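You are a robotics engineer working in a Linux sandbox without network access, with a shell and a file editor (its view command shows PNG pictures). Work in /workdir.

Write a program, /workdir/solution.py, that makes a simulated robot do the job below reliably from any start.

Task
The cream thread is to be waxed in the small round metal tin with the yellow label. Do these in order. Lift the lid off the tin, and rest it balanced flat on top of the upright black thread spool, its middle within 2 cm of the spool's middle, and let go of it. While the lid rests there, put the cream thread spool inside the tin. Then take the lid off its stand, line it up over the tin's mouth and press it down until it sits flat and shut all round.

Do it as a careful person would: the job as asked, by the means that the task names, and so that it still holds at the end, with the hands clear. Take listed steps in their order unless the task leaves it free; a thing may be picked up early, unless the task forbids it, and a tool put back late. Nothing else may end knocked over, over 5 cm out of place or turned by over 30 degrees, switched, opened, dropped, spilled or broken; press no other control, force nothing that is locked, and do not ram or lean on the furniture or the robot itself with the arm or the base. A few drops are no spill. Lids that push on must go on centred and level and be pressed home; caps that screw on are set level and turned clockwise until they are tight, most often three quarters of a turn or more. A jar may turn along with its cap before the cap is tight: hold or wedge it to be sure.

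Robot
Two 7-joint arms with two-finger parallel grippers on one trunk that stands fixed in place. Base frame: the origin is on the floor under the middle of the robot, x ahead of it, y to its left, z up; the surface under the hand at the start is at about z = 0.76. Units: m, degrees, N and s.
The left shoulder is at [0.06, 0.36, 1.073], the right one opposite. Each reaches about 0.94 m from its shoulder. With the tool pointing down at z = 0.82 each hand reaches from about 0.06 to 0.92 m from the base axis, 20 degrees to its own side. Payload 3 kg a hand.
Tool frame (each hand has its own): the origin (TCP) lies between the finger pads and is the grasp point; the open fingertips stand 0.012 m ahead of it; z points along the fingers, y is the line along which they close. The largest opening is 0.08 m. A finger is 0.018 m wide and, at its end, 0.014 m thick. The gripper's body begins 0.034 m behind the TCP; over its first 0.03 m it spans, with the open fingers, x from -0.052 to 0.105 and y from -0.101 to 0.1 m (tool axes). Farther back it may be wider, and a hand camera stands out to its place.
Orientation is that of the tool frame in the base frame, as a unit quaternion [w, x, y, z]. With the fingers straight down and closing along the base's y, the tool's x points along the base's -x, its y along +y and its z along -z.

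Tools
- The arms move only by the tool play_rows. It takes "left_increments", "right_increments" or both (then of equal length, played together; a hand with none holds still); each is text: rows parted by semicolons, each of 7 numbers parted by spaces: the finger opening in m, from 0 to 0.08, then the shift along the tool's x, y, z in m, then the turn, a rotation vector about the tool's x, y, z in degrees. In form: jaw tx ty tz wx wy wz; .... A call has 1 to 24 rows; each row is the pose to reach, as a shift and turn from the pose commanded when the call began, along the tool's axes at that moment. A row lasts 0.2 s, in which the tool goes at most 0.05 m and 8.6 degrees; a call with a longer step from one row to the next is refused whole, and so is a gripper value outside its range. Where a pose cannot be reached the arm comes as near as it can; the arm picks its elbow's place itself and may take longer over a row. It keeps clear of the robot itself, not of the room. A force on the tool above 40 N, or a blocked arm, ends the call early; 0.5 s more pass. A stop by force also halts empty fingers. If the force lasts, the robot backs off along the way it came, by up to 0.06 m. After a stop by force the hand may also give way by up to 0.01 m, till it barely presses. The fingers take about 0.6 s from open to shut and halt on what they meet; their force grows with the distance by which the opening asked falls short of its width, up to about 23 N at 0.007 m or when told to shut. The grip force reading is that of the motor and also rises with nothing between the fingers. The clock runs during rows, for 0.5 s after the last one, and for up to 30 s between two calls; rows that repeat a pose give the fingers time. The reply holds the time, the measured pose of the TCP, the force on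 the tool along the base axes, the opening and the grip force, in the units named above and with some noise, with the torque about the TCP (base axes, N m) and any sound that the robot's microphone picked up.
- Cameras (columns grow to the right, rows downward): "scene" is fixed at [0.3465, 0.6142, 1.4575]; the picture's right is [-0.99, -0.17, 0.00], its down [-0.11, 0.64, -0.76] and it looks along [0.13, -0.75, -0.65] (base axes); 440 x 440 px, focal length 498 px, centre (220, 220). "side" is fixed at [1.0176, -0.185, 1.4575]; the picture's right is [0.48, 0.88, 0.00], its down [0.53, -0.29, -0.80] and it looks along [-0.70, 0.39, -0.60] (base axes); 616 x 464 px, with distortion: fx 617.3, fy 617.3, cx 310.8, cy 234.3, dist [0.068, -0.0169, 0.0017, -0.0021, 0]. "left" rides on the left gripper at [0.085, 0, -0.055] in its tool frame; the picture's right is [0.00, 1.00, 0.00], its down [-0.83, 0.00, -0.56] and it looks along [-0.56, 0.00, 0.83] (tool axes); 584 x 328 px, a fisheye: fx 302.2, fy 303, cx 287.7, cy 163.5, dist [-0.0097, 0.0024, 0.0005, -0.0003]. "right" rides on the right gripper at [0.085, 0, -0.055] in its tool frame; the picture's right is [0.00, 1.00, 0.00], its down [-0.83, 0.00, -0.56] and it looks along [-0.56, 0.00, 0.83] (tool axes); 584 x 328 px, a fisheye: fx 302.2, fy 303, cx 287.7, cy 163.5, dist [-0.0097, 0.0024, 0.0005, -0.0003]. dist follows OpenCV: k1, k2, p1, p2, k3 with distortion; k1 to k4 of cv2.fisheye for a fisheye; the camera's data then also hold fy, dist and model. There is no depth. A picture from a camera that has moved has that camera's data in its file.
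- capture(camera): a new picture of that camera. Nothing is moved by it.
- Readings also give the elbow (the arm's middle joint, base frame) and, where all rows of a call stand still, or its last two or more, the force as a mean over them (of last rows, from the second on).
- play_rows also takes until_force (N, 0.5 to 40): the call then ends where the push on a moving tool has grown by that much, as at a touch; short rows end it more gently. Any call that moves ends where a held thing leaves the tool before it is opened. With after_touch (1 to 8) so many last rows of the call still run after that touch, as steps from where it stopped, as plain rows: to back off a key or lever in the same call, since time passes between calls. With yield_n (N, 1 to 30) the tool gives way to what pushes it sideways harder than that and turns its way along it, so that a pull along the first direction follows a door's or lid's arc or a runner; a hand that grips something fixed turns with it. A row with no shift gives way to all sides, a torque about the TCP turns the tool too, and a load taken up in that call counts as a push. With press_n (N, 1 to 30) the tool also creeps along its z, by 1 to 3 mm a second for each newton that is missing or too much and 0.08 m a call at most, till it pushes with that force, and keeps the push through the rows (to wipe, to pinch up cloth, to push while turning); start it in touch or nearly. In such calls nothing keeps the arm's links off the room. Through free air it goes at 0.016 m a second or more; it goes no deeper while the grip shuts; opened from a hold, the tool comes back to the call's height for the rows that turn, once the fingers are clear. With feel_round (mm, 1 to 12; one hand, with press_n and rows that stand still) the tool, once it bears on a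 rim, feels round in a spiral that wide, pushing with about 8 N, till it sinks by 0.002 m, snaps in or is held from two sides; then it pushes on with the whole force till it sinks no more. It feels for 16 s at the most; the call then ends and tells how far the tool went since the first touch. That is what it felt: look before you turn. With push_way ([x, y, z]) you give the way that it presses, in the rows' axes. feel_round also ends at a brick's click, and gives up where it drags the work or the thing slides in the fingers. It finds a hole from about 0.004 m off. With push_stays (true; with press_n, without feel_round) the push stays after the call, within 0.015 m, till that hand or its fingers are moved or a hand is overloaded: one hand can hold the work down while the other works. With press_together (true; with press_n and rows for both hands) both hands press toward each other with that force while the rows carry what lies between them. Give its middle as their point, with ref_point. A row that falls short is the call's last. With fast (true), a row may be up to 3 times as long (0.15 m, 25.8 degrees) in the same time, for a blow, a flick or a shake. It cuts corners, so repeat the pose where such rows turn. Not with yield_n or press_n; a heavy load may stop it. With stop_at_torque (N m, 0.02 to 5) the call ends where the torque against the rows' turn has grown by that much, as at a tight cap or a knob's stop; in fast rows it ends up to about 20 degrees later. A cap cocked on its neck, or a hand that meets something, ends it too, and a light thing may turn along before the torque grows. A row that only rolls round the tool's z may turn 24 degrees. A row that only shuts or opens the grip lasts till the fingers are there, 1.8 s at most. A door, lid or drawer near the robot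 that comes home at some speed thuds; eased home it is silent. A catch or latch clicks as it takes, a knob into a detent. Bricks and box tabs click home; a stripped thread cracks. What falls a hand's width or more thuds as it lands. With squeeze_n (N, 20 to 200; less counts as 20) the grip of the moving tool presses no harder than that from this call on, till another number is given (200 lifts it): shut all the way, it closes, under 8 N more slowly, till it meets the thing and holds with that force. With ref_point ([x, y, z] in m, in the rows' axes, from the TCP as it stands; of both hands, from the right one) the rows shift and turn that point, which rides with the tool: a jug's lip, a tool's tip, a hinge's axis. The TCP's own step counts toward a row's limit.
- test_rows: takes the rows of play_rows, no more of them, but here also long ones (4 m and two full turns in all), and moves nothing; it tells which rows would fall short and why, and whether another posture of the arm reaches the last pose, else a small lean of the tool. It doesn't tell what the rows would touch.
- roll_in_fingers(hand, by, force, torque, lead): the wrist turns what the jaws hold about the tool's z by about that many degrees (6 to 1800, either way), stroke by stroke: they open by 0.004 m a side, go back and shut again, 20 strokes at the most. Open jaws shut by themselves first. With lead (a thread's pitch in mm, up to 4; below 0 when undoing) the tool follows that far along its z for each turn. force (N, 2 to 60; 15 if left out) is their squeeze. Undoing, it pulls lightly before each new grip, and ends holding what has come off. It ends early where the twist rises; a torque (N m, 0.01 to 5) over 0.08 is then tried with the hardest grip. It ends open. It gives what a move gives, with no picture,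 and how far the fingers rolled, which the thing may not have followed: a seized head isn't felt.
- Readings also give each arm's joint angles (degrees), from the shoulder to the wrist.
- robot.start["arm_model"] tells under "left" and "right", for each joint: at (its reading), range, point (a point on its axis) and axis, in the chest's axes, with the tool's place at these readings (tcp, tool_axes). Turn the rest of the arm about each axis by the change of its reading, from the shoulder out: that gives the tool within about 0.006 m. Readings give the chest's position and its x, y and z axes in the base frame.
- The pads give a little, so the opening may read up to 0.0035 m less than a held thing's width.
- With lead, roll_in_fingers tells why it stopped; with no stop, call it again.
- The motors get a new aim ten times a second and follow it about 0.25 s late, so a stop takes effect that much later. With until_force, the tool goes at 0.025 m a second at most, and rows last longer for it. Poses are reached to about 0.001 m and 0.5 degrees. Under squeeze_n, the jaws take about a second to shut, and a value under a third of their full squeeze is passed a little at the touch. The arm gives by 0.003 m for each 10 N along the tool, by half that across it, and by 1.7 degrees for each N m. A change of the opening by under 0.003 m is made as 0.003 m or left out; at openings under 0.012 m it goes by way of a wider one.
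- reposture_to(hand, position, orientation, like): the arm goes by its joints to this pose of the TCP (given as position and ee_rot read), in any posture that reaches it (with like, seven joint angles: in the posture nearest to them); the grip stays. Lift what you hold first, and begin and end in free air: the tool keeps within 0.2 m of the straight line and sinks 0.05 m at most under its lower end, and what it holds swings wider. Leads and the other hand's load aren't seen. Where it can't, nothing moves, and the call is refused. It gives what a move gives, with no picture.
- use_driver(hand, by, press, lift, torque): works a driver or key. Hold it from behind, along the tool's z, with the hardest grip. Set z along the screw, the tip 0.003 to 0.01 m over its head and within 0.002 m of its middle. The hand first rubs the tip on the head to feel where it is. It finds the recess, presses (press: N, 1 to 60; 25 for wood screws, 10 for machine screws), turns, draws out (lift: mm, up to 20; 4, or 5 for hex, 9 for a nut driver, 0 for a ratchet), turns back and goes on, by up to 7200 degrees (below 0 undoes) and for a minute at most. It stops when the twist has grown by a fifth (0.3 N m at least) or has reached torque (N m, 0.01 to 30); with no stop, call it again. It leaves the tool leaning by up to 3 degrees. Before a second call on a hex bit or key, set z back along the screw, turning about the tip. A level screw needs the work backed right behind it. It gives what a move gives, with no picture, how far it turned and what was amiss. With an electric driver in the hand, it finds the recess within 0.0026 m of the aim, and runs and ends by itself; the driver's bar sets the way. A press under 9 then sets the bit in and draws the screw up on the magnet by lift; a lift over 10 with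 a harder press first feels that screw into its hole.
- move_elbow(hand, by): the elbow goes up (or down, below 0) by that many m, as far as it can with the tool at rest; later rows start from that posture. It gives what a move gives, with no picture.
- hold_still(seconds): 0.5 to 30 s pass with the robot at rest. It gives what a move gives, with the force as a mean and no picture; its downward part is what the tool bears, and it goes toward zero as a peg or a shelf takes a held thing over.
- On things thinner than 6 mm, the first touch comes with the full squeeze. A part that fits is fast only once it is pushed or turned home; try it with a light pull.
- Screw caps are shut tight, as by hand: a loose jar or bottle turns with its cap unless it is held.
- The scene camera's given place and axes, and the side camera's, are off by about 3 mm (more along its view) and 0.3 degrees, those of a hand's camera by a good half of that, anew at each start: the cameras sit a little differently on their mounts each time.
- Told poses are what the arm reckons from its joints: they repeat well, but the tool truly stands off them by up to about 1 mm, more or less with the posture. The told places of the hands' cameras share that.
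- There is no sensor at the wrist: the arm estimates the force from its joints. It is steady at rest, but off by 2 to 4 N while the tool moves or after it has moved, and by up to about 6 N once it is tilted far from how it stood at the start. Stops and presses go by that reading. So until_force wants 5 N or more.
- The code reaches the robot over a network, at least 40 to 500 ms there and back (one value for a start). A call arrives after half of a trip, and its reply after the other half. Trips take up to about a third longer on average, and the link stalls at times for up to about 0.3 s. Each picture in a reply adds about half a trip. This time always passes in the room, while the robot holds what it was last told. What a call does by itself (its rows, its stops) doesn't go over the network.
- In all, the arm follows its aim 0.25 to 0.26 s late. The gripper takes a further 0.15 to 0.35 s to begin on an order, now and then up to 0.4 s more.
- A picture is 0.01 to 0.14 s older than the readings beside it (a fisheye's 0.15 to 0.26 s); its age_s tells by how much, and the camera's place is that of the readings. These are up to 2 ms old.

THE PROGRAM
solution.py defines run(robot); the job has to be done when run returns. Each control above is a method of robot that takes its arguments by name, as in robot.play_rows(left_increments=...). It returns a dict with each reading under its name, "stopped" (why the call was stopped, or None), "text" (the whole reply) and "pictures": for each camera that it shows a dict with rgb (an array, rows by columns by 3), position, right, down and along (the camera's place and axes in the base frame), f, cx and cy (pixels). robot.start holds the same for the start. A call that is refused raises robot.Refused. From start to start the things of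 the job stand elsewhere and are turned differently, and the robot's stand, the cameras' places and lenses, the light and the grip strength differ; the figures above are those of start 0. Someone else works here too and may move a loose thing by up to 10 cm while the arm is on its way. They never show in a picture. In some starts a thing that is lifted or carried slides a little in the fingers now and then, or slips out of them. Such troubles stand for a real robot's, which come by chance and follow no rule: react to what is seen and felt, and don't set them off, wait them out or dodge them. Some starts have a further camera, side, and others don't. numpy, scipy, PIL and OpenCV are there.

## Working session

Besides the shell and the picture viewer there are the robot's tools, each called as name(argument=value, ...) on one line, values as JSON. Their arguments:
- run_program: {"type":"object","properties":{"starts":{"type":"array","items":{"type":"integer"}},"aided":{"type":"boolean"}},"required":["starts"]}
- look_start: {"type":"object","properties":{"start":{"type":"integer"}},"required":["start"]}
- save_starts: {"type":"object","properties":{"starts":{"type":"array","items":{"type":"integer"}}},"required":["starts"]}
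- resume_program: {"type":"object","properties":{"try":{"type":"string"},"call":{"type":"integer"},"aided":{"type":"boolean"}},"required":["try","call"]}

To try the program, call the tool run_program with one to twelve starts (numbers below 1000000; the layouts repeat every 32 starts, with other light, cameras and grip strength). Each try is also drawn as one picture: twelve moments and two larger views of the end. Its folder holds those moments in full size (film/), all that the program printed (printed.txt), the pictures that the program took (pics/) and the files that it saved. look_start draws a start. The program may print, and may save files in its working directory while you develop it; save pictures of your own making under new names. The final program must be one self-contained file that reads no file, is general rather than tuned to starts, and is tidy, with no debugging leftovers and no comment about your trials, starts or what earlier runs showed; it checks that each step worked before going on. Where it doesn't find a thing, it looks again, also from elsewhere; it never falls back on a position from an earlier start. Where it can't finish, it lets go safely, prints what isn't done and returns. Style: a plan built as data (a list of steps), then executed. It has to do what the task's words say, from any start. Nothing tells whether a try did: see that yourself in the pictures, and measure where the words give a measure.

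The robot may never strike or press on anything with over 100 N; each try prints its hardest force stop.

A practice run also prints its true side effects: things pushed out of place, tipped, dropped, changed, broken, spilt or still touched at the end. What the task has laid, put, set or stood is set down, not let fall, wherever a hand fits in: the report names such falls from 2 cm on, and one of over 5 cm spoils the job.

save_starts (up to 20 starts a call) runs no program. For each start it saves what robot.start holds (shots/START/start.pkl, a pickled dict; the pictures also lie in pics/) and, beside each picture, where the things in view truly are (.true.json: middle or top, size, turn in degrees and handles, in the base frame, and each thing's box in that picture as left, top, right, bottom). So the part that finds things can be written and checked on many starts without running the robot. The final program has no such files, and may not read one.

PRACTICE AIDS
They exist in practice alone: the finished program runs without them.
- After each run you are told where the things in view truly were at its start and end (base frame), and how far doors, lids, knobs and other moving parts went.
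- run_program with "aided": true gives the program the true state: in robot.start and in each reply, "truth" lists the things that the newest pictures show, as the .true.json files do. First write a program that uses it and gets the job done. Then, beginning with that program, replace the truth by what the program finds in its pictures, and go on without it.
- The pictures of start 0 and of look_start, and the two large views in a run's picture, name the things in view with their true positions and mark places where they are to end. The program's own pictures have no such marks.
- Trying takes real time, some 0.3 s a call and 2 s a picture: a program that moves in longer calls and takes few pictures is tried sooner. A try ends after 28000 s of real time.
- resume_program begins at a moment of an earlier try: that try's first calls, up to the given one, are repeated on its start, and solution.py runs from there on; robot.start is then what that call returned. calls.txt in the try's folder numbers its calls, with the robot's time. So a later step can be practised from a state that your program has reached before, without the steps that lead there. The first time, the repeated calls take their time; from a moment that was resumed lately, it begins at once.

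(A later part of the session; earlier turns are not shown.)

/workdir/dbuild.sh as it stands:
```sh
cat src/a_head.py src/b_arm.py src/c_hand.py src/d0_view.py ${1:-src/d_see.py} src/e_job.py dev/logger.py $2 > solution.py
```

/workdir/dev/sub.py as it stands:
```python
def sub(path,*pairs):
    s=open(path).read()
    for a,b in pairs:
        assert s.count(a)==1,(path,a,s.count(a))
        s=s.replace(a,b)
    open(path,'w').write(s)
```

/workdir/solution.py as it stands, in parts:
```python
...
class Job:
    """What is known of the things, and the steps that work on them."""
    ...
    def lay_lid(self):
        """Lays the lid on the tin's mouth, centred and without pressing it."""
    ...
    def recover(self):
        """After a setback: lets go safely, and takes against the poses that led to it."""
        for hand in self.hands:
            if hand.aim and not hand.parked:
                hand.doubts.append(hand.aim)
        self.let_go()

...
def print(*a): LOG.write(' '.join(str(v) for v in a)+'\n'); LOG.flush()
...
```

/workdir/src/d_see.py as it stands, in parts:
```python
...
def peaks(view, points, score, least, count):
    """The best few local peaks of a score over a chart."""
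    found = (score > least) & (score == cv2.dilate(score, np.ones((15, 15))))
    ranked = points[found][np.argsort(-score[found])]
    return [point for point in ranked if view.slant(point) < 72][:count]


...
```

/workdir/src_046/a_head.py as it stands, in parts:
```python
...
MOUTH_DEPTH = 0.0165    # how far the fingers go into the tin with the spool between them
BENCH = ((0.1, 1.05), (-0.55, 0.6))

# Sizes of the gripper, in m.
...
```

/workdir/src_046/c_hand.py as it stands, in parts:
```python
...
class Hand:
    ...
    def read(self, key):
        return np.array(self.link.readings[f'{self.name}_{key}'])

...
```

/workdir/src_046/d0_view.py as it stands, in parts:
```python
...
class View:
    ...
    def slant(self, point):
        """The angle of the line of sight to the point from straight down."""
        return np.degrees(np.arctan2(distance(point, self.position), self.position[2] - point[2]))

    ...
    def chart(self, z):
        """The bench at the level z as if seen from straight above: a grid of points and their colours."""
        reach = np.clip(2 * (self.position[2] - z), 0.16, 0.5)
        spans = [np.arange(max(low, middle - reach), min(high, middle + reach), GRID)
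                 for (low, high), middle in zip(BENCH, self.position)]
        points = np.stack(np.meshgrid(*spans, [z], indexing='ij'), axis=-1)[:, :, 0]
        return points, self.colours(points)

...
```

```bash
cd /workdir && python - <<'E'
exec(open('dev/sub.py').read())
sub('src/d_see.py',
('''    """The best few local peaks of a score over a chart."""''','''    """The best few local peaks of a score over a chart, on the part of the bench that the hands can work on."""'''),
("if view.slant(point) < 72][:count]","if view.slant(point) < 72 and np.hypot(*point[:2]) < FARTHEST][:count]"))
sub('src/a_head.py',
("BENCH = ((0.1, 1.05), (-0.55, 0.6))\n","BENCH, FARTHEST = ((0.1, 1.0), (-0.55, 0.6)), 1.0     # its spans in x and y, and the hands' range from the base\n"))
E
cat src/a_head.py src/b_arm.py src/c_hand.py src/d0_view.py src/d_see.py src/e_job.py > solution.py
awk 'length>120' solution.py; grep -n -i "truth\|open(\|debug\|TODO\|pickle\|import" solution.py; python -m pyflakes solution.py 2>&1 | head; python -c "import ast;ast.parse(open('solution.py').read())"; wc -l solution.py
python dev/pics.py 046_start26:17:40 046_start20:149:157
cp -r src src_047; cp solution.py solution_047.py
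```

```text
2:import contextlib
3:import itertools
4:import re
5:from collections import Counter, namedtuple
7:import cv2
8:import numpy as np
9:from scipy.optimize import least_squares
10:from scipy.spatial.transform import Rotation
python3.13: No module named pyflakes
1348 solution.py
17 046_start26/pics/016_left.png [] {'tin': 54, 'lid': 58, 'black': 33, 'cream': 39}
22 046_start26/pics/020_left.png [] {'tin': 78, 'lid': 81, 'black': 64, 'cream': 74}
24 046_start26/pics/024_left.png [] {'tin': 77, 'lid': 80, 'black': 62, 'cream': 73}
29 046_start26/pics/029_left.png [] {'tin': 76, 'lid': 79, 'black': 61, 'cream': 72}
34 046_start26/pics/035_left.png [] {'tin': 74, 'lid': 77, 'black': 58, 'cream': 70}
39 046_start26/pics/040_left.png [] {'tin': 73, 'lid': 76, 'black': 52, 'cream': 69}
150 046_start20/pics/130_left.png [] {'tin': 66, 'lid': 75, 'black': 47, 'cream': 69, 'brown': 62}
153 046_start20/pics/134_left.png ['brown', 'black'] {'tin': 60, 'lid': 75, 'black': 45, 'cream': 66, 'brown': 58}
156 046_start20/pics/138_left.png ['brown', 'black'] {'tin': 62, 'lid': 75, 'black': 41, 'cream': 65, 'brown': 57}
```

run_program(starts=[160,161,162,163,164,165,166,167,168,169,170,171])

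```text
start 160: the program ran to its end; ended at 273 s after 194 calls; force stops 0; side effects: none; picture: runs/047_start160/film.png
truly, at the start (base frame, m): small wax polish tin middle [0.462, 0.019, 0.795], turned -79.0 degrees; lid middle [0.462, 0.019, 0.833], turned -79.0 degrees; thread spool middle [0.451, 0.139, 0.781], turned 149.0 degrees; thread spool middle [0.457, -0.058, 0.781], turned -164.0 degrees; vice jaw middle [0.62, -0.318, 0.815], slid to 0.0 (shut 0.0, open 0.012); tin scrap dish middle [0.58, -0.17, 0.772], turned -90.0 degrees; thread spool middle [0.39, 0.35, 0.781], turned -90.0 degrees; waste quill stub middle [0.562, -0.178, 0.766], turned -105.0 degrees; waste quill stub middle [0.586, -0.178, 0.766], turned -81.0 degrees; waste quill stub middle [0.574, -0.162, 0.766], turned -93.0 degrees; waste quill stub middle [0.598, -0.162, 0.766], turned -69.0 degrees; vice screw middle [0.62, -0.397, 0.812], turned to 0.0 degrees (shut 0.0, open 1440.0); sanding block middle [0.705, -0.11, 0.776], turned -80.0 degrees; white soaking dish middle [0.595, -0.03, 0.78], turned -90.0 degrees; wooden stirring stick middle [0.695, -0.215, 0.761], turned -98.0 degrees; sanding disc middle [0.832, -0.25, 0.835], turned to 0.0 degrees (shut 0.0, open 360.0)
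truly, at the end (base frame, m): small wax polish tin middle [0.458, 0.019, 0.795], turned -78.0 degrees; lid middle [0.458, 0.019, 0.833], turned -79.0 degrees; thread spool middle [0.451, 0.139, 0.781], turned 149.0 degrees; thread spool middle [0.457, 0.019, 0.785], turned -82.0 degrees; thread spool middle [0.39, 0.35, 0.781], turned -90.0 degrees; vice screw middle [0.62, -0.397, 0.812], turned to 0.0 degrees (shut 0.0, open 1440.0); dark grey feather middle [0.583, 0.44, 0.763], turned 65.0 degrees; thick quill rail middle [0.631, 0.485, 0.762], turned -112.0 degrees; vice jaw middle [0.62, -0.318, 0.815], slid to 0.0 (shut 0.0, open 0.012); small spotted feather middle [0.66, 0.475, 0.763], turned 6.0 degrees; pencil middle [0.625, 0.725, 0.764], turned 3.0 degrees; straight long quill middle [0.68, 0.452, 0.763], turned 2.0 degrees; pointed clear quill tube middle [0.69, 0.518, 0.762], turned -92.0 degrees
truly, parts that move: vice jaw slides from 0 (shut) to 12 (open) mm: 0 at the start, 0 to 0 on the way, 0 at the end; vice screw turns from 0 (shut) to 1440 (open) degrees: 0 at the start, 0 to 0 on the way, 0 at the end; sanding disc turns from 0 (shut) to 360 (open) degrees: 0 at the start, 0 to 0 on the way, 0 at the end
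done: find and gauge the tin
done: pull the lid loose
done: rest the lid on the black spool
done: put the cream spool in the tin
done: lay the lid on the tin
done: press the lid shut
done: take the hands away

start 161: the program ran to its end; ended at 324 s after 195 calls; force stops 0; side effects: none; picture: runs/047_start161/film.png
truly, at the start (base frame, m): small wax polish tin middle [0.38, -0.211, 0.795], turned -99.0 degrees; lid middle [0.38, -0.211, 0.833], turned -99.0 degrees; thread spool middle [0.357, 0.024, 0.781], turned 55.0 degrees; thread spool middle [0.45, -0.117, 0.781], turned 77.0 degrees; vice jaw middle [0.57, -0.418, 0.815], slid to 0.0 (shut 0.0, open 0.012); vice screw middle [0.57, -0.497, 0.812], turned to 0.0 degrees (shut 0.0, open 1440.0); lamp shade middle [0.862, 0.113, 1.183], turned to -0.0 degrees (shut 0.0, open 50.0); barred tail feather middle [0.634, 0.013, 0.77], turned 0.0 degrees; black-tipped feather middle [0.638, -0.026, 0.769], turned 1.0 degrees; white goose feather middle [0.63, 0.054, 0.77], turned -1.0 degrees; long feather tray middle [0.63, 0.015, 0.77], turned -90.0 degrees; art brush middle [0.67, -0.08, 0.765], turned -2.0 degrees; white soaking dish middle [0.545, -0.13, 0.78], turned -90.0 degrees; waste quill stub middle [0.512, -0.278, 0.766], turned -105.0 degrees; waste quill stub middle [0.536, -0.278, 0.766], turned -81.0 degrees; tin scrap dish middle [0.53, -0.27, 0.772], turned -90.0 degrees
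truly, at the end (base frame, m): small wax polish tin middle [0.38, -0.212, 0.795], turned -99.0 degrees; lid middle [0.38, -0.212, 0.833], turned -99.0 degrees; thread spool middle [0.357, 0.024, 0.781], turned 55.0 degrees; thread spool middle [0.379, -0.211, 0.785], turned 67.0 degrees; vice screw middle [0.57, -0.497, 0.812], turned to 0.0 degrees (shut 0.0, open 1440.0); vice jaw middle [0.57, -0.418, 0.815], slid to 0.0 (shut 0.0, open 0.012); pencil middle [0.575, 0.625, 0.764], turned 3.0 degrees; dark grey feather middle [0.532, 0.34, 0.763], turned 65.0 degrees; plywood gluing jig middle [0.545, 0.735, 0.765], turned -90.0 degrees; thick quill rail middle [0.581, 0.385, 0.762], turned -112.0 degrees; thread spool middle [0.34, 0.25, 0.781], turned -90.0 degrees; pointed clear quill tube middle [0.64, 0.418, 0.762], turned -92.0 degrees; waste quill stub middle [0.512, -0.278, 0.766], turned -105.0 degrees; small spotted feather middle [0.61, 0.375, 0.763], turned 6.0 degrees; waste quill stub middle [0.536, -0.278, 0.766], turned -81.0 degrees; tin scrap dish middle [0.53, -0.27, 0.772], turned -90.0 degrees
truly, parts that move: vice jaw slides from 0 (shut) to 12 (open) mm: 0 at the start, 0 to 0 on the way, 0 at the end; vice screw turns from 0 (shut) to 1440 (open) degrees: 0 at the start, 0 to 0 on the way, 0 at the end; lamp shade turns from 0 (shut) to 50 (open) degrees: -0 at the start, -0 to -0 on the way, -0 at the end
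done: find and gauge the tin
done: pull the lid loose
done: rest the lid on the black spool
done: put the cream spool in the tin
done: lay the lid on the tin
done: press the lid shut
done: take the hands away

start 162: the program ran to its end; ended at 380 s after 275 calls; force stops 3, the hardest at 40 N; side effects: none; picture: runs/047_start162/film.png
truly, at the start (base frame, m): small wax polish tin middle [0.277, -0.112, 0.795], turned -89.0 degrees; lid middle [0.277, -0.112, 0.833], turned -89.0 degrees; thread spool middle [0.451, 0.163, 0.781], turned 136.0 degrees; thread spool middle [0.382, -0.312, 0.781], turned 102.0 degrees; vice jaw middle [0.57, -0.418, 0.815], slid to 0.0 (shut 0.0, open 0.012); white soaking dish middle [0.545, -0.13, 0.78], turned -90.0 degrees; thread spool middle [0.34, 0.25, 0.781], turned -90.0 degrees; waste quill stub middle [0.512, -0.278, 0.766], turned -105.0 degrees; tin scrap dish middle [0.53, -0.27, 0.772], turned -90.0 degrees; waste quill stub middle [0.536, -0.278, 0.766], turned -81.0 degrees; waste quill stub middle [0.524, -0.262, 0.766], turned -93.0 degrees; long feather tray middle [0.63, 0.015, 0.77], turned -90.0 degrees; barred tail feather middle [0.634, 0.013, 0.77], turned 0.0 degrees; waste quill stub middle [0.548, -0.262, 0.766], turned -69.0 degrees; white goose feather middle [0.63, 0.054, 0.77], turned -1.0 degrees; vice screw middle [0.57, -0.497, 0.812], turned to 0.0 degrees (shut 0.0, open 1440.0)
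truly, at the end (base frame, m): small wax polish tin middle [0.279, -0.111, 0.795], turned -89.0 degrees; lid middle [0.279, -0.111, 0.833], turned -37.0 degrees; thread spool middle [0.451, 0.163, 0.781], turned 137.0 degrees; thread spool middle [0.278, -0.111, 0.785], turned 102.0 degrees; vice screw middle [0.57, -0.497, 0.812], turned to 0.0 degrees (shut 0.0, open 1440.0); vice jaw middle [0.57, -0.418, 0.815], slid to 0.0 (shut 0.0, open 0.012); pencil middle [0.575, 0.625, 0.764], turned 3.0 degrees; dark grey feather middle [0.532, 0.34, 0.763], turned 65.0 degrees; plywood gluing jig middle [0.545, 0.735, 0.765], turned -90.0 degrees; thick quill rail middle [0.581, 0.385, 0.762], turned -112.0 degrees; thread spool middle [0.34, 0.25, 0.781], turned -90.0 degrees; waste quill stub middle [0.512, -0.278, 0.766], turned -105.0 degrees; small spotted feather middle [0.61, 0.375, 0.763], turned 6.0 degrees; waste quill stub middle [0.536, -0.278, 0.766], turned -81.0 degrees; tin scrap dish middle [0.53, -0.27, 0.772], turned -90.0 degrees; curved long quill middle [0.65, 0.391, 0.762], turned -4.0 degrees
truly, parts that move: vice jaw slides from 0 (shut) to 12 (open) mm: 0 at the start, 0 to 0 on the way, 0 at the end; vice screw turns from 0 (shut) to 1440 (open) degrees: 0 at the start, 0 to 0 on the way, 0 at the end; sanding disc turns from 0 (shut) to 360 (open) degrees: 0 at the start, 0 to 0 on the way, 0 at the end
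done: find and gauge the tin
done: pull the lid loose
done: rest the lid on the black spool
done: put the cream spool in the tin
lay the lid on the tin: the lid has slipped out of the fingers
lay the lid on the tin: the lid has slipped out of the fingers
lay the lid on the tin: the left hand was stopped: stopped in row 3 (left hand): the held thing left the tool; the commanded pose is now the measured one
done: lay the lid on the tin
done: press the lid shut
done: take the hands away

start 163: the program ran to its end; ended at 321 s after 213 calls; force stops 0; side effects: none; picture: runs/047_start163/film.png
truly, at the start (base frame, m): small wax polish tin middle [0.373, -0.031, 0.795], turned 86.0 degrees; lid middle [0.373, -0.031, 0.833], turned 86.0 degrees; thread spool middle [0.489, 0.133, 0.781], turned -133.0 degrees; thread spool middle [0.468, -0.15, 0.781], turned 6.0 degrees; barred wing feather middle [0.669, 0.286, 0.764], turned -21.0 degrees; tan downy feather middle [0.696, 0.312, 0.764], turned -12.0 degrees; waste quill stub middle [0.562, -0.228, 0.766], turned -105.0 degrees; tin scrap dish middle [0.58, -0.22, 0.772], turned -90.0 degrees; waste quill stub middle [0.574, -0.212, 0.766], turned -93.0 degrees; vice jaw middle [0.62, -0.368, 0.815], slid to 0.0 (shut 0.0, open 0.012); speckled pheasant feather middle [0.691, 0.297, 0.763], turned -11.0 degrees; thread spool middle [0.39, 0.3, 0.781], turned -90.0 degrees; waste quill stub middle [0.586, -0.228, 0.766], turned -81.0 degrees; waste quill stub middle [0.598, -0.212, 0.766], turned -69.0 degrees; white goose feather middle [0.68, 0.104, 0.77], turned -1.0 degrees; dark grey feather middle [0.583, 0.39, 0.763], turned 65.0 degrees
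truly, at the end (base frame, m): small wax polish tin middle [0.373, -0.031, 0.795], turned 86.0 degrees; lid middle [0.373, -0.031, 0.833], turned 86.0 degrees; thread spool middle [0.489, 0.133, 0.781], turned -133.0 degrees; thread spool middle [0.372, -0.032, 0.785], turned -44.0 degrees; vice screw middle [0.62, -0.447, 0.812], turned to 0.0 degrees (shut 0.0, open 1440.0); thread spool middle [0.39, 0.3, 0.781], turned -90.0 degrees; vice jaw middle [0.62, -0.368, 0.815], slid to 0.0 (shut 0.0, open 0.012); dark grey feather middle [0.583, 0.39, 0.763], turned 65.0 degrees; thick quill rail middle [0.631, 0.435, 0.762], turned -112.0 degrees; pencil middle [0.625, 0.675, 0.764], turned 3.0 degrees; small spotted feather middle [0.66, 0.425, 0.763], turned 6.0 degrees
truly, parts that move: vice jaw slides from 0 (shut) to 12 (open) mm: 0 at the start, 0 to 0 on the way, 0 at the end; vice screw turns from 0 (shut) to 1440 (open) degrees: 0 at the start, 0 to 0 on the way, 0 at the end
done: find and gauge the tin
done: pull the lid loose
done: rest the lid on the black spool
put the cream spool in the tin: the cream spool is not in the grip
put the cream spool in the tin: the cream has moved
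done: put the cream spool in the tin
done: lay the lid on the tin
done: press the lid shut
done: take the hands away

start 164: the program ran to its end; ended at 241 s after 200 calls; force stops 0; side effects: none; picture: runs/047_start164/film.png
truly, at the start (base frame, m): small wax polish tin middle [0.44, 0.01, 0.795], turned -179.0 degrees; lid middle [0.44, 0.01, 0.833], turned -179.0 degrees; thread spool middle [0.654, 0.167, 0.781], turned -104.0 degrees; thread spool middle [0.562, -0.132, 0.781], turned -9.0 degrees; waste quill stub middle [0.712, -0.228, 0.766], turned -105.0 degrees; waste quill stub middle [0.724, -0.212, 0.766], turned -93.0 degrees; tin scrap dish middle [0.73, -0.22, 0.772], turned -90.0 degrees; white soaking dish middle [0.745, -0.08, 0.78], turned -90.0 degrees; thread spool middle [0.54, 0.3, 0.781], turned -90.0 degrees; vice jaw middle [0.77, -0.368, 0.815], slid to 0.0 (shut 0.0, open 0.012); dark grey feather middle [0.732, 0.39, 0.763], turned 65.0 degrees; sanding block middle [0.855, -0.16, 0.776], turned -80.0 degrees; barred wing feather middle [0.819, 0.286, 0.764], turned -21.0 degrees; tan downy feather middle [0.845, 0.312, 0.764], turned -12.0 degrees; wooden stirring stick middle [0.845, -0.265, 0.761], turned -98.0 degrees; speckled pheasant feather middle [0.841, 0.297, 0.763], turned -11.0 degrees
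truly, at the end (base frame, m): small wax polish tin middle [0.441, 0.011, 0.795], turned -179.0 degrees; lid middle [0.441, 0.011, 0.833], turned 178.0 degrees; thread spool middle [0.654, 0.167, 0.781], turned -104.0 degrees; thread spool middle [0.44, 0.015, 0.785], turned -8.0 degrees; thread spool middle [0.54, 0.3, 0.781], turned -90.0 degrees
truly, parts that move: vice jaw slides from 0 (shut) to 12 (open) mm: 0 at the start, 0 to 0 on the way, 0 at the end; vice screw turns from 0 (shut) to 1440 (open) degrees: 0 at the start, 0 to 0 on the way, 0 at the end
done: find and gauge the tin
done: pull the lid loose
done: rest the lid on the black spool
done: put the cream spool in the tin
done: lay the lid on the tin
done: press the lid shut
done: take the hands away

start 165: the program ran to its end; ended at 282 s after 195 calls; force stops 0; side effects: none; picture: runs/047_start165/film.png
truly, at the start (base frame, m): small wax polish tin middle [0.419, -0.105, 0.795], turned -47.0 degrees; lid middle [0.419, -0.105, 0.833], turned -47.0 degrees; thread spool middle [0.368, 0.053, 0.781], turned -98.0 degrees; thread spool middle [0.409, -0.239, 0.781], turned -76.0 degrees; lamp shade middle [0.862, 0.113, 1.183], turned to -0.0 degrees (shut 0.0, open 50.0); vice jaw middle [0.57, -0.418, 0.815], slid to 0.0 (shut 0.0, open 0.012); vice screw middle [0.57, -0.497, 0.812], turned to 0.0 degrees (shut 0.0, open 1440.0); barred wing feather middle [0.619, 0.236, 0.764], turned -21.0 degrees; white goose feather middle [0.63, 0.054, 0.77], turned -1.0 degrees; speckled pheasant feather middle [0.641, 0.247, 0.763], turned -11.0 degrees; tan downy feather middle [0.645, 0.262, 0.764], turned -12.0 degrees; barred tail feather middle [0.634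, 0.013, 0.77], turned 0.0 degrees; long feather tray middle [0.63, 0.015, 0.77], turned -90.0 degrees; grey goose feather middle [0.677, 0.261, 0.762], turned 39.0 degrees; small pointed feather middle [0.707, 0.229, 0.761], turned -127.0 degrees; small mottled feather middle [0.69, 0.252, 0.76], turned 26.0 degrees
truly, at the end (base frame, m): small wax polish tin middle [0.42, -0.104, 0.795], turned -48.0 degrees; lid middle [0.42, -0.104, 0.833], turned -56.0 degrees; thread spool middle [0.368, 0.053, 0.781], turned -98.0 degrees; thread spool middle [0.42, -0.104, 0.785], turned -106.0 degrees; vice screw middle [0.57, -0.497, 0.812], turned to 0.0 degrees (shut 0.0, open 1440.0); vice jaw middle [0.57, -0.418, 0.815], slid to 0.0 (shut 0.0, open 0.012); pencil middle [0.575, 0.625, 0.764], turned 3.0 degrees; dark grey feather middle [0.532, 0.34, 0.763], turned 65.0 degrees; plywood gluing jig middle [0.545, 0.735, 0.765], turned -90.0 degrees; thick quill rail middle [0.581, 0.385, 0.762], turned -112.0 degrees; thread spool middle [0.34, 0.25, 0.781], turned -90.0 degrees; pointed clear quill tube middle [0.64, 0.418, 0.762], turned -92.0 degrees; waste quill stub middle [0.512, -0.278, 0.766], turned -105.0 degrees; small spotted feather middle [0.61, 0.375, 0.763], turned 6.0 degrees; waste quill stub middle [0.536, -0.278, 0.766], turned -81.0 degrees; tin scrap dish middle [0.53, -0.27, 0.772], turned -90.0 degrees
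truly, parts that move: lamp shade turns from 0 (shut) to 50 (open) degrees: -0 at the start, -0 to -0 on the way, -0 at the end; vice jaw slides from 0 (shut) to 12 (open) mm: 0 at the start, 0 to 0 on the way, 0 at the end; vice screw turns from 0 (shut) to 1440 (open) degrees: 0 at the start, 0 to 0 on the way, 0 at the end
done: find and gauge the tin
done: pull the lid loose
done: rest the lid on the black spool
done: put the cream spool in the tin
done: lay the lid on the tin
done: press the lid shut
done: take the hands away

start 166: the program ran to its end; ended at 293 s after 205 calls; force stops 0; side effects: none; picture: runs/047_start166/film.png
truly, at the start (base frame, m): small wax polish tin middle [0.412, 0.071, 0.795], turned -17.0 degrees; lid middle [0.412, 0.071, 0.833], turned -17.0 degrees; thread spool middle [0.372, 0.26, 0.781], turned -115.0 degrees; thread spool middle [0.36, -0.078, 0.781], turned 108.0 degrees; sanding block middle [0.655, -0.11, 0.776], turned -80.0 degrees; waste quill stub middle [0.548, -0.162, 0.766], turned -69.0 degrees; tin scrap dish middle [0.53, -0.17, 0.772], turned -90.0 degrees; waste quill stub middle [0.536, -0.178, 0.766], turned -81.0 degrees; vice jaw middle [0.57, -0.318, 0.815], slid to 0.0 (shut 0.0, open 0.012); waste quill stub middle [0.524, -0.162, 0.766], turned -93.0 degrees; white soaking dish middle [0.545, -0.03, 0.78], turned -90.0 degrees; sanding disc middle [0.782, -0.25, 0.835], turned to 0.0 degrees (shut 0.0, open 360.0); waste quill stub middle [0.512, -0.178, 0.766], turned -105.0 degrees; wooden stirring stick middle [0.645, -0.215, 0.761], turned -98.0 degrees; art brush middle [0.67, 0.02, 0.765], turned -2.0 degrees; brown stain pot middle [0.77, -0.02, 0.781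], turned -90.0 degrees
truly, at the end (base frame, m): small wax polish tin middle [0.412, 0.071, 0.795], turned -17.0 degrees; lid middle [0.412, 0.071, 0.833], turned -10.0 degrees; thread spool middle [0.372, 0.26, 0.781], turned -115.0 degrees; thread spool middle [0.412, 0.071, 0.785], turned 108.0 degrees; thread spool middle [0.34, 0.35, 0.781], turned -90.0 degrees; vice screw middle [0.57, -0.397, 0.812], turned to 0.0 degrees (shut 0.0, open 1440.0); dark grey feather middle [0.533, 0.44, 0.763], turned 65.0 degrees; thick quill rail middle [0.581, 0.485, 0.762], turned -112.0 degrees; vice jaw middle [0.57, -0.318, 0.815], slid to 0.0 (shut 0.0, open 0.012); small spotted feather middle [0.61, 0.475, 0.763], turned 6.0 degrees; straight long quill middle [0.63, 0.452, 0.763], turned 2.0 degrees; pointed clear quill tube middle [0.64, 0.518, 0.762], turned -92.0 degrees; pencil middle [0.575, 0.725, 0.764], turned 3.0 degrees; curved long quill middle [0.65, 0.491, 0.762], turned -4.0 degrees; thin clear quill tube middle [0.642, 0.449, 0.761], turned -54.0 degrees; short quill rail middle [0.657, 0.43, 0.762], turned -92.0 degrees
truly, parts that move: vice jaw slides from 0 (shut) to 12 (open) mm: 0 at the start, 0 to 0 on the way, 0 at the end; sanding disc turns from 0 (shut) to 360 (open) degrees: 0 at the start, 0 to 0 on the way, 0 at the end; vice screw turns from 0 (shut) to 1440 (open) degrees: 0 at the start, 0 to 0 on the way, 0 at the end
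done: find and gauge the tin
done: pull the lid loose
done: rest the lid on the black spool
done: put the cream spool in the tin
done: lay the lid on the tin
done: press the lid shut
done: take the hands away

start 167: the program ran to its end; ended at 333 s after 207 calls; force stops 0; side effects: none; picture: runs/047_start167/film.png
truly, at the start (base frame, m): small wax polish tin middle [0.437, -0.074, 0.795], turned -6.0 degrees; lid middle [0.437, -0.074, 0.833], turned -6.0 degrees; thread spool middle [0.413, 0.157, 0.781], turned -46.0 degrees; thread spool middle [0.388, -0.264, 0.781], turned 2.0 degrees; lamp shade middle [0.862, 0.163, 1.183], turned to -0.0 degrees (shut 0.0, open 50.0); vice jaw middle [0.57, -0.368, 0.815], slid to 0.0 (shut 0.0, open 0.012); white goose feather middle [0.63, 0.104, 0.77], turned -1.0 degrees; vice screw middle [0.57, -0.447, 0.812], turned to 0.0 degrees (shut 0.0, open 1440.0); waste quill stub middle [0.512, -0.228, 0.766], turned -105.0 degrees; barred wing feather middle [0.619, 0.286, 0.764], turned -21.0 degrees; tin scrap dish middle [0.53, -0.22, 0.772], turned -90.0 degrees; speckled pheasant feather middle [0.641, 0.297, 0.763], turned -11.0 degrees; waste quill stub middle [0.536, -0.228, 0.766], turned -81.0 degrees; small pointed feather middle [0.708, 0.279, 0.761], turned -127.0 degrees; waste quill stub middle [0.524, -0.212, 0.766], turned -93.0 degrees; barred tail feather middle [0.634, 0.063, 0.77], turned 0.0 degrees
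truly, at the end (base frame, m): small wax polish tin middle [0.438, -0.074, 0.795], turned -4.0 degrees; lid middle [0.438, -0.074, 0.833], turned -6.0 degrees; thread spool middle [0.413, 0.157, 0.781], turned -46.0 degrees; thread spool middle [0.438, -0.074, 0.785], turned 4.0 degrees; vice screw middle [0.57, -0.447, 0.812], turned to 0.0 degrees (shut 0.0, open 1440.0); vice jaw middle [0.57, -0.368, 0.815], slid to 0.0 (shut 0.0, open 0.012); dark grey feather middle [0.533, 0.39, 0.763], turned 65.0 degrees; thread spool middle [0.34, 0.3, 0.781], turned -90.0 degrees; thick quill rail middle [0.581, 0.435, 0.762], turned -112.0 degrees; pencil middle [0.575, 0.675, 0.764], turned 3.0 degrees; small spotted feather middle [0.61, 0.425, 0.763], turned 6.0 degrees; pointed clear quill tube middle [0.64, 0.468, 0.762], turned -92.0 degrees; straight long quill middle [0.63, 0.402, 0.763], turned 2.0 degrees; curved long quill middle [0.65, 0.441, 0.762], turned -4.0 degrees
truly, parts that move: lamp shade turns from 0 (shut) to 50 (open) degrees: -0 at the start, -0 to -0 on the way, -0 at the end; vice jaw slides from 0 (shut) to 12 (open) mm: 0 at the start, 0 to 0 on the way, 0 at the end; vice screw turns from 0 (shut) to 1440 (open) degrees: 0 at the start, 0 to 0 on the way, 0 at the end; sanding disc turns from 0 (shut) to 360 (open) degrees: 0 at the start, 0 to 0 on the way, 0 at the end
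done: find and gauge the tin
done: pull the lid loose
done: rest the lid on the black spool
done: put the cream spool in the tin
done: lay the lid on the tin
done: press the lid shut
done: take the hands away

start 168: the program ran to its end; ended at 328 s after 207 calls; force stops 0; side effects: none; picture: runs/047_start168/film.png
truly, at the start (base frame, m): small wax polish tin middle [0.36, -0.011, 0.795], turned -163.0 degrees; lid middle [0.36, -0.011, 0.833], turned -163.0 degrees; thread spool middle [0.428, 0.218, 0.781], turned -17.0 degrees; thread spool middle [0.466, -0.179, 0.781], turned 106.0 degrees; thread spool middle [0.39, 0.3, 0.781], turned -90.0 degrees; dark grey feather middle [0.583, 0.39, 0.763], turned 65.0 degrees; barred wing feather middle [0.669, 0.286, 0.764], turned -21.0 degrees; tan downy feather middle [0.696, 0.312, 0.764], turned -12.0 degrees; speckled pheasant feather middle [0.691, 0.297, 0.763], turned -11.0 degrees; vice jaw middle [0.62, -0.368, 0.815], slid to 0.0 (shut 0.0, open 0.012); thick quill rail middle [0.631, 0.435, 0.762], turned -112.0 degrees; straight long quill middle [0.68, 0.402, 0.763], turned 2.0 degrees; grey goose feather middle [0.727, 0.311, 0.762], turned 39.0 degrees; sanding disc middle [0.832, -0.3, 0.835], turned to 0.0 degrees (shut 0.0, open 360.0); small spotted feather middle [0.66, 0.425, 0.763], turned 6.0 degrees; short quill rail middle [0.707, 0.38, 0.762], turned -92.0 degrees
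truly, at the end (base frame, m): small wax polish tin middle [0.36, -0.011, 0.795], turned -163.0 degrees; lid middle [0.36, -0.011, 0.833], turned -167.0 degrees; thread spool middle [0.428, 0.218, 0.781], turned -17.0 degrees; thread spool middle [0.359, -0.01, 0.785], turned 105.0 degrees; vice screw middle [0.62, -0.447, 0.812], turned to 0.0 degrees (shut 0.0, open 1440.0); thread spool middle [0.39, 0.3, 0.781], turned -90.0 degrees; vice jaw middle [0.62, -0.368, 0.815], slid to 0.0 (shut 0.0, open 0.012); dark grey feather middle [0.583, 0.39, 0.763], turned 65.0 degrees; thick quill rail middle [0.631, 0.435, 0.762], turned -112.0 degrees; pencil middle [0.625, 0.675, 0.764], turned 3.0 degrees; small spotted feather middle [0.66, 0.425, 0.763], turned 6.0 degrees
truly, parts that move: vice jaw slides from 0 (shut) to 12 (open) mm: 0 at the start, 0 to 0 on the way, 0 at the end; sanding disc turns from 0 (shut) to 360 (open) degrees: 0 at the start, 0 to 0 on the way, 0 at the end; vice screw turns from 0 (shut) to 1440 (open) degrees: 0 at the start, 0 to 0 on the way, 0 at the end
done: find and gauge the tin
done: pull the lid loose
done: rest the lid on the black spool
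done: put the cream spool in the tin
done: lay the lid on the tin
done: press the lid shut
done: take the hands away

start 169: the program ran to its end; ended at 299 s after 219 calls; force stops 0; side effects: none; picture: runs/047_start169/film.png
truly, at the start (base frame, m): small wax polish tin middle [0.428, 0.003, 0.795], turned -12.0 degrees; lid middle [0.428, 0.003, 0.833], turned -12.0 degrees; thread spool middle [0.371, 0.184, 0.781], turned -42.0 degrees; thread spool middle [0.43, -0.163, 0.781], turned -16.0 degrees; lamp shade middle [0.862, 0.163, 1.183], turned to -0.0 degrees (shut 0.0, open 50.0); barred wing feather middle [0.619, 0.286, 0.764], turned -21.0 degrees; speckled pheasant feather middle [0.641, 0.297, 0.763], turned -11.0 degrees; tan downy feather middle [0.646, 0.312, 0.764], turned -12.0 degrees; sanding disc middle [0.782, -0.3, 0.835], turned to 0.0 degrees (shut 0.0, open 360.0); white goose feather middle [0.63, 0.104, 0.77], turned -1.0 degrees; grey goose feather middle [0.677, 0.311, 0.762], turned 39.0 degrees; small mottled feather middle [0.69, 0.302, 0.76], turned 26.0 degrees; small pointed feather middle [0.708, 0.279, 0.761], turned -127.0 degrees; grey down feather middle [0.697, 0.323, 0.764], turned -51.0 degrees; vice jaw middle [0.57, -0.368, 0.815], slid to 0.0 (shut 0.0, open 0.012); small rust feather middle [0.709, 0.299, 0.76], turned -41.0 degrees
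truly, at the end (base frame, m): small wax polish tin middle [0.428, 0.002, 0.795], turned -12.0 degrees; lid middle [0.428, 0.002, 0.833], turned -11.0 degrees; thread spool middle [0.371, 0.184, 0.781], turned -42.0 degrees; thread spool middle [0.429, 0.002, 0.785], turned -16.0 degrees; vice screw middle [0.57, -0.447, 0.812], turned to 0.0 degrees (shut 0.0, open 1440.0); vice jaw middle [0.57, -0.368, 0.815], slid to 0.0 (shut 0.0, open 0.012); dark grey feather middle [0.533, 0.39, 0.763], turned 65.0 degrees; thread spool middle [0.34, 0.3, 0.781], turned -90.0 degrees; thick quill rail middle [0.581, 0.435, 0.762], turned -112.0 degrees; pencil middle [0.575, 0.675, 0.764], turned 3.0 degrees; small spotted feather middle [0.61, 0.425, 0.763], turned 6.0 degrees; pointed clear quill tube middle [0.64, 0.468, 0.762], turned -92.0 degrees; straight long quill middle [0.63, 0.402, 0.763], turned 2.0 degrees; curved long quill middle [0.65, 0.441, 0.762], turned -4.0 degrees; plywood gluing jig middle [0.545, 0.785, 0.765], turned -90.0 degrees; thin clear quill tube middle [0.642, 0.399, 0.761], turned -54.0 degrees
truly, parts that move: lamp shade turns from 0 (shut) to 50 (open) degrees: -0 at the start, -0 to -0 on the way, -0 at the end; sanding disc turns from 0 (shut) to 360 (open) degrees: 0 at the start, 0 to 0 on the way, 0 at the end; vice jaw slides from 0 (shut) to 12 (open) mm: 0 at the start, 0 to 0 on the way, 0 at the end; vice screw turns from 0 (shut) to 1440 (open) degrees: 0 at the start, 0 to 0 on the way, 0 at the end
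done: find and gauge the tin
done: pull the lid loose
done: rest the lid on the black spool
done: put the cream spool in the tin
done: lay the lid on the tin
done: press the lid shut
done: take the hands away

start 170: the program ran to its end; ended at 301 s after 239 calls; force stops 0; side effects: none; picture: runs/047_start170/film.png
truly, at the start (base frame, m): small wax polish tin middle [0.309, -0.057, 0.795], turned -169.0 degrees; lid middle [0.309, -0.057, 0.833], turned -169.0 degrees; thread spool middle [0.357, 0.161, 0.781], turned 100.0 degrees; thread spool middle [0.397, -0.01, 0.781], turned 45.0 degrees; barred wing feather middle [0.619, 0.236, 0.764], turned -21.0 degrees; tan downy feather middle [0.645, 0.262, 0.764], turned -12.0 degrees; speckled pheasant feather middle [0.641, 0.247, 0.763], turned -11.0 degrees; grey goose feather middle [0.677, 0.261, 0.762], turned 39.0 degrees; straight long quill middle [0.63, 0.352, 0.763], turned 2.0 degrees; short quill rail middle [0.657, 0.33, 0.762], turned -92.0 degrees; grey down feather middle [0.697, 0.273, 0.764], turned -51.0 degrees; small mottled feather middle [0.69, 0.252, 0.76], turned 26.0 degrees; vice jaw middle [0.57, -0.418, 0.815], slid to 0.0 (shut 0.0, open 0.012); dark grey feather middle [0.532, 0.34, 0.763], turned 65.0 degrees; small spotted feather middle [0.61, 0.375, 0.763], turned 6.0 degrees; small pointed feather middle [0.708, 0.229, 0.761], turned -127.0 degrees
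truly, at the end (base frame, m): small wax polish tin middle [0.309, -0.055, 0.795], turned -169.0 degrees; lid middle [0.309, -0.055, 0.833], turned 121.0 degrees; thread spool middle [0.357, 0.161, 0.781], turned 100.0 degrees; thread spool middle [0.309, -0.055, 0.785], turned 45.0 degrees; vice screw middle [0.57, -0.497, 0.812], turned to 0.0 degrees (shut 0.0, open 1440.0); vice jaw middle [0.57, -0.418, 0.815], slid to 0.0 (shut 0.0, open 0.012); pencil middle [0.575, 0.625, 0.764], turned 3.0 degrees; dark grey feather middle [0.532, 0.34, 0.763], turned 65.0 degrees; plywood gluing jig middle [0.545, 0.735, 0.765], turned -90.0 degrees; thick quill rail middle [0.581, 0.385, 0.762], turned -112.0 degrees; thread spool middle [0.34, 0.25, 0.781], turned -90.0 degrees; small spotted feather middle [0.61, 0.375, 0.763], turned 6.0 degrees; waste quill stub middle [0.536, -0.278, 0.766], turned -81.0 degrees; tin scrap dish middle [0.53, -0.27, 0.772], turned -90.0 degrees; curved long quill middle [0.65, 0.391, 0.762], turned -4.0 degrees; straight long quill middle [0.63, 0.352, 0.763], turned 2.0 degrees
truly, parts that move: vice jaw slides from 0 (shut) to 12 (open) mm: 0 at the start, 0 to 0 on the way, 0 at the end; vice screw turns from 0 (shut) to 1440 (open) degrees: 0 at the start, 0 to 0 on the way, 0 at the end
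done: find and gauge the tin
done: pull the lid loose
done: rest the lid on the black spool
done: put the cream spool in the tin
lay the lid on the tin: the lid lies off centre
done: lay the lid on the tin
done: press the lid shut
done: take the hands away

start 171: the program ran to its end; ended at 263 s after 199 calls; force stops 0; side effects: none; picture: runs/047_start171/film.png
truly, at the start (base frame, m): small wax polish tin middle [0.367, -0.051, 0.795], turned 25.0 degrees; lid middle [0.367, -0.051, 0.833], turned 25.0 degrees; thread spool middle [0.436, 0.161, 0.781], turned -132.0 degrees; thread spool middle [0.373, -0.181, 0.781], turned -119.0 degrees; tin scrap dish middle [0.53, -0.27, 0.772], turned -90.0 degrees; waste quill stub middle [0.548, -0.262, 0.766], turned -69.0 degrees; waste quill stub middle [0.524, -0.262, 0.766], turned -93.0 degrees; waste quill stub middle [0.536, -0.278, 0.766], turned -81.0 degrees; waste quill stub middle [0.512, -0.278, 0.766], turned -105.0 degrees; white soaking dish middle [0.545, -0.13, 0.78], turned -90.0 degrees; vice jaw middle [0.57, -0.418, 0.815], slid to 0.0 (shut 0.0, open 0.012); sanding block middle [0.655, -0.21, 0.776], turned -80.0 degrees; white goose feather middle [0.63, 0.054, 0.77], turned -1.0 degrees; barred wing feather middle [0.619, 0.236, 0.764], turned -21.0 degrees; barred tail feather middle [0.634, 0.013, 0.77], turned 0.0 degrees; long feather tray middle [0.63, 0.015, 0.77], turned -90.0 degrees
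truly, at the end (base frame, m): small wax polish tin middle [0.367, -0.052, 0.795], turned 26.0 degrees; lid middle [0.367, -0.052, 0.833], turned 29.0 degrees; thread spool middle [0.436, 0.161, 0.781], turned -132.0 degrees; thread spool middle [0.368, -0.051, 0.785], turned -79.0 degrees; vice screw middle [0.57, -0.497, 0.812], turned to 0.0 degrees (shut 0.0, open 1440.0); vice jaw middle [0.57, -0.418, 0.815], slid to 0.0 (shut 0.0, open 0.012); pencil middle [0.575, 0.625, 0.764], turned 3.0 degrees; dark grey feather middle [0.532, 0.34, 0.763], turned 65.0 degrees; plywood gluing jig middle [0.545, 0.735, 0.765], turned -90.0 degrees; thick quill rail middle [0.581, 0.385, 0.762], turned -112.0 degrees; thread spool middle [0.34, 0.25, 0.781], turned -90.0 degrees; pointed clear quill tube middle [0.64, 0.418, 0.762], turned -92.0 degrees; small spotted feather middle [0.61, 0.375, 0.763], turned 6.0 degrees; waste quill stub middle [0.536, -0.278, 0.766], turned -81.0 degrees; tin scrap dish middle [0.53, -0.27, 0.772], turned -90.0 degrees; curved long quill middle [0.65, 0.391, 0.762], turned -4.0 degrees
truly, parts that move: vice jaw slides from 0 (shut) to 12 (open) mm: 0 at the start, 0 to 0 on the way, 0 at the end; vice screw turns from 0 (shut) to 1440 (open) degrees: 0 at the start, 0 to 0 on the way, 0 at the end; lamp shade turns from 0 (shut) to 50 (open) degrees: -0 at the start, -0 to -0 on the way, -0 at the end
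done: find and gauge the tin
done: pull the lid loose
done: rest the lid on the black spool
done: put the cream spool in the tin
done: lay the lid on the tin
done: press the lid shut
done: take the hands away
```

```bash
cd /workdir && ls runs/047_start162; cut -c1-230 runs/047_start162/calls.txt | sed -n 150,250p
```

```text
calls.txt
film
film.png
pics
printed.txt
solution.py
150 206.2 s play_rows
151 207.0 s play_rows
152 207.8 s play_rows
153 208.7 s play_rows
154 211.1 s play_rows
155 212.1 s play_rows
156 214.4 s play_rows
157 217.0 s hold_still
158 218.0 s play_rows
159 220.7 s reposture_to
160 221.5 s play_rows
161 222.6 s hold_still
162 222.8 s capture
163 225.5 s reposture_to
164 226.3 s play_rows
165 227.4 s hold_still
166 227.5 s capture
167 232.2 s reposture_to
168 233.7 s play_rows
169 234.8 s hold_still
170 234.9 s capture
171 236.7 s play_rows
172 237.8 s hold_still
173 237.9 s capture
174 239.3 s play_rows
175 243.1 s play_rows
176 245.1 s play_rows
177 246.1 s play_rows
178 246.9 s play_rows
179 247.7 s play_rows
180 249.9 s play_rows
181 251.2 s play_rows
182 252.6 s play_rows
183 255.2 s hold_still
184 256.2 s play_rows
185 258.6 s reposture_to
186 259.4 s play_rows
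187 260.5 s hold_still
188 260.6 s capture
189 263.4 s reposture_to
190 264.2 s play_rows
191 265.3 s hold_still
192 265.4 s capture
193 270.1 s reposture_to
194 271.5 s play_rows
195 272.7 s hold_still
196 272.8 s capture
197 274.6 s play_rows
198 275.7 s hold_still
199 275.8 s capture
200 277.1 s play_rows
201 280.9 s play_rows
202 283.1 s play_rows
203 284.3 s play_rows
204 285.1 s play_rows
205 285.9 s play_rows
206 288.1 s play_rows
207 289.6 s play_rows
208 292.2 s hold_still
209 294.0 s play_rows
210 295.9 s play_rows
211 301.2 s reposture_to
212 302.6 s play_rows
213 303.7 s hold_still
214 303.8 s capture
215 306.4 s reposture_to
216 307.2 s play_rows
217 308.4 s hold_still
218 308.4 s capture
219 312.4 s reposture_to
220 313.8 s play_rows
221 314.9 s hold_still
222 315.0 s capture
223 316.9 s play_rows
224 318.0 s hold_still
225 318.1 s capture
226 319.4 s play_rows
227 323.2 s play_rows
228 325.3 s play_rows
229 326.5 s play_rows
230 327.3 s play_rows
231 328.1 s play_rows
232 330.3 s play_rows
233 331.5 s play_rows
234 333.6 s play_rows
235 334.7 s hold_still
236 334.8 s capture
237 336.2 s play_rows
238 337.0 s play_rows
239 337.8 s play_rows
240 338.6 s play_rows
241 339.4 s play_rows
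242 340.2 s play_rows
243 341.0 s play_rows
244 342.6 s play_rows
245 343.4 s play_rows
246 344.6 s play_rows
247 345.8 s hold_still
248 345.9 s capture
249 348.7 s play_rows
250 349.7 s reposture_to
```

View /workdir/runs/047_start162/film.png

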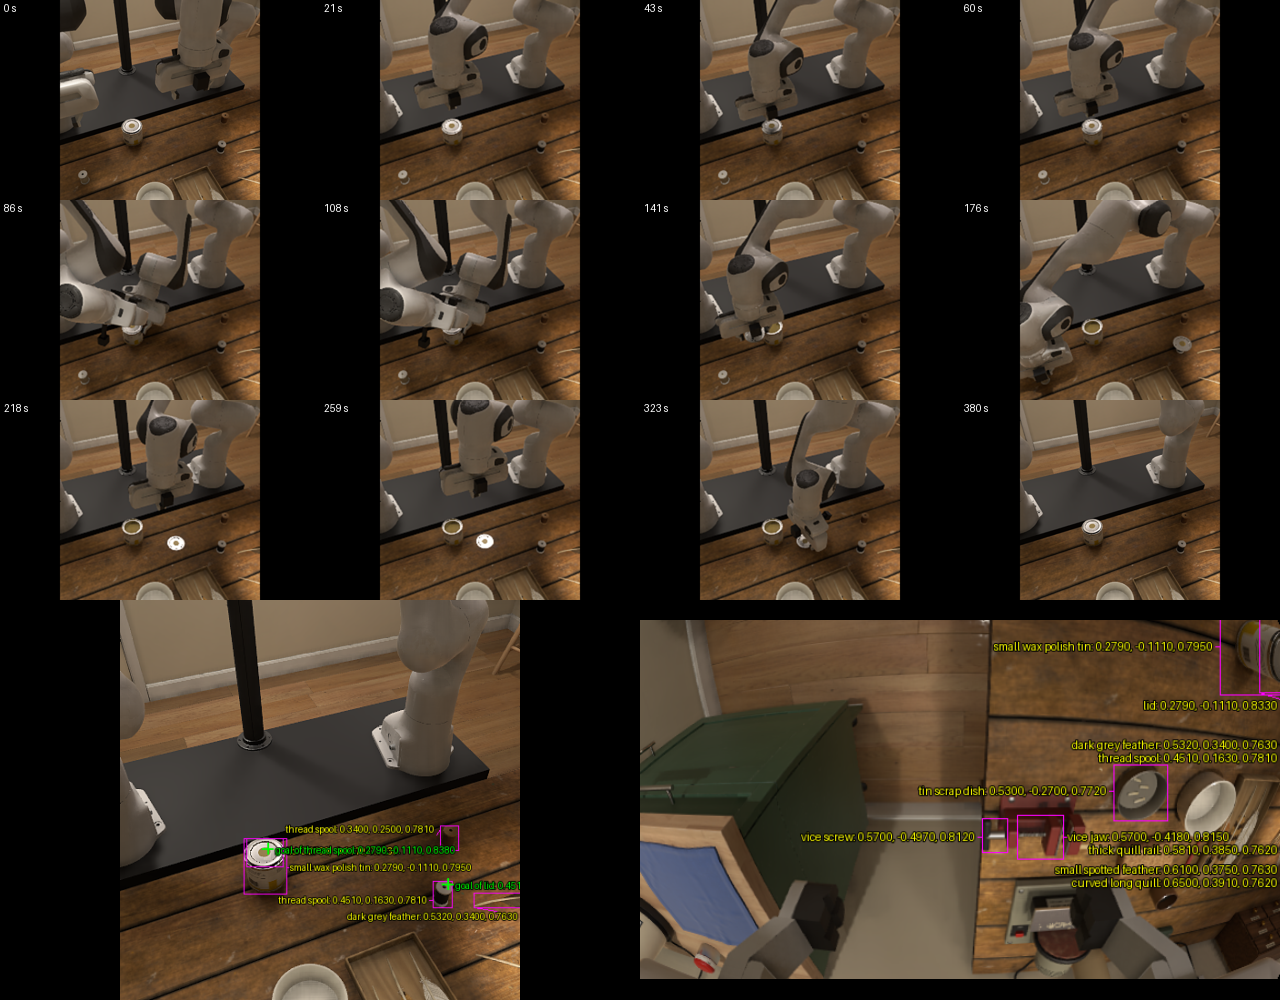

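```bash
cd /workdir && grep -h -o "stopped in row [0-9]* ([a-z ]*): [a-z ]*" runs/0[34]*/trace.txt runs/0[34]*/log.txt 2>/dev/null | sed 's/row [0-9]*//' | sort | uniq -c | sort -rn | head; head -c 600 runs/046_start20/trace.txt
python - <<'E'
s=open('solution_047.py').read()
s+='''

def run(robot):
    job = Job(robot)
    job.link.sounds = ['pop']
    call = job.link.call
    def logged(control, **a):
        r = call(control, **a)
        if control == 'play_rows':
            print(r['clock'], np.round(r['left_position'], 4), np.round(r['left_force']), r['left_finger_gap'], r['stopped'] and r['stopped'][:110])
        return r
    job.link.call = logged
    job.gauger = job.hands[0]
    job.hands[0].mount = np.zeros(6)
    job.hands[1].parked = True
    job.places.update(tin=np.array([.279, -.111, .831]), black=np.array([.451, .163, .803]))
    for _ in range(2):
        try:
            job.lay_lid(); break
        except Setback as e:
            print('SETBACK', e); job.recover()
'''
open('solution.py','w').write(s)
E
```

```text
    112 stopped in  (left hand): the force on the tool changed by as much as was asked
     54 stopped in  (right hand): the force on the tool changed by as much as was asked
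     16 stopped in  (left hand): the held thing left the tool
     15 stopped in  (right hand): the held thing left the tool
      2 stopped in  (right hand): the force on the tool passed its limit at 
      2 stopped in  (left hand): the force on the tool passed its limit at 
5.9 l travel/look_for [0.3  0.06 1.  ] miss [ 0.8 -0.6  0. ] 0.2 q [-23. -41.  65. 143.  45.  79.  13.] F [1. 1. 3.] gap 0.0000 
11.1 l travel/look_for [0.46 0.06 1.  ] miss [-0.4 -0.1 -0.2] 0.4 q [ 31.   0.   5. 128.   5.  58.  33.] F [ 1. -1.  2.] gap 0.0000 
14.8 l travel/look_for [0.62 0.06 1.  ] miss [-0.3 -0.6  0.7] 0.6 q [ 28.  16.   1. 109.  -4.  50.  31.] F [1. 2. 1.] gap 0.0000 
22.2 l travel/approach [ 0.2582 -0.0917  0.95  ] miss [-1.4 -0.1  0.3] 0.3 q [ 58.   1.   8. 137.  -0.  42.  67.] F [1. 1. 0.] gap 0.0000 
24.7 l go_near/approach [ 0.2362 -0.0919  0.8954] miss [-1.5 -0.7  0.
```

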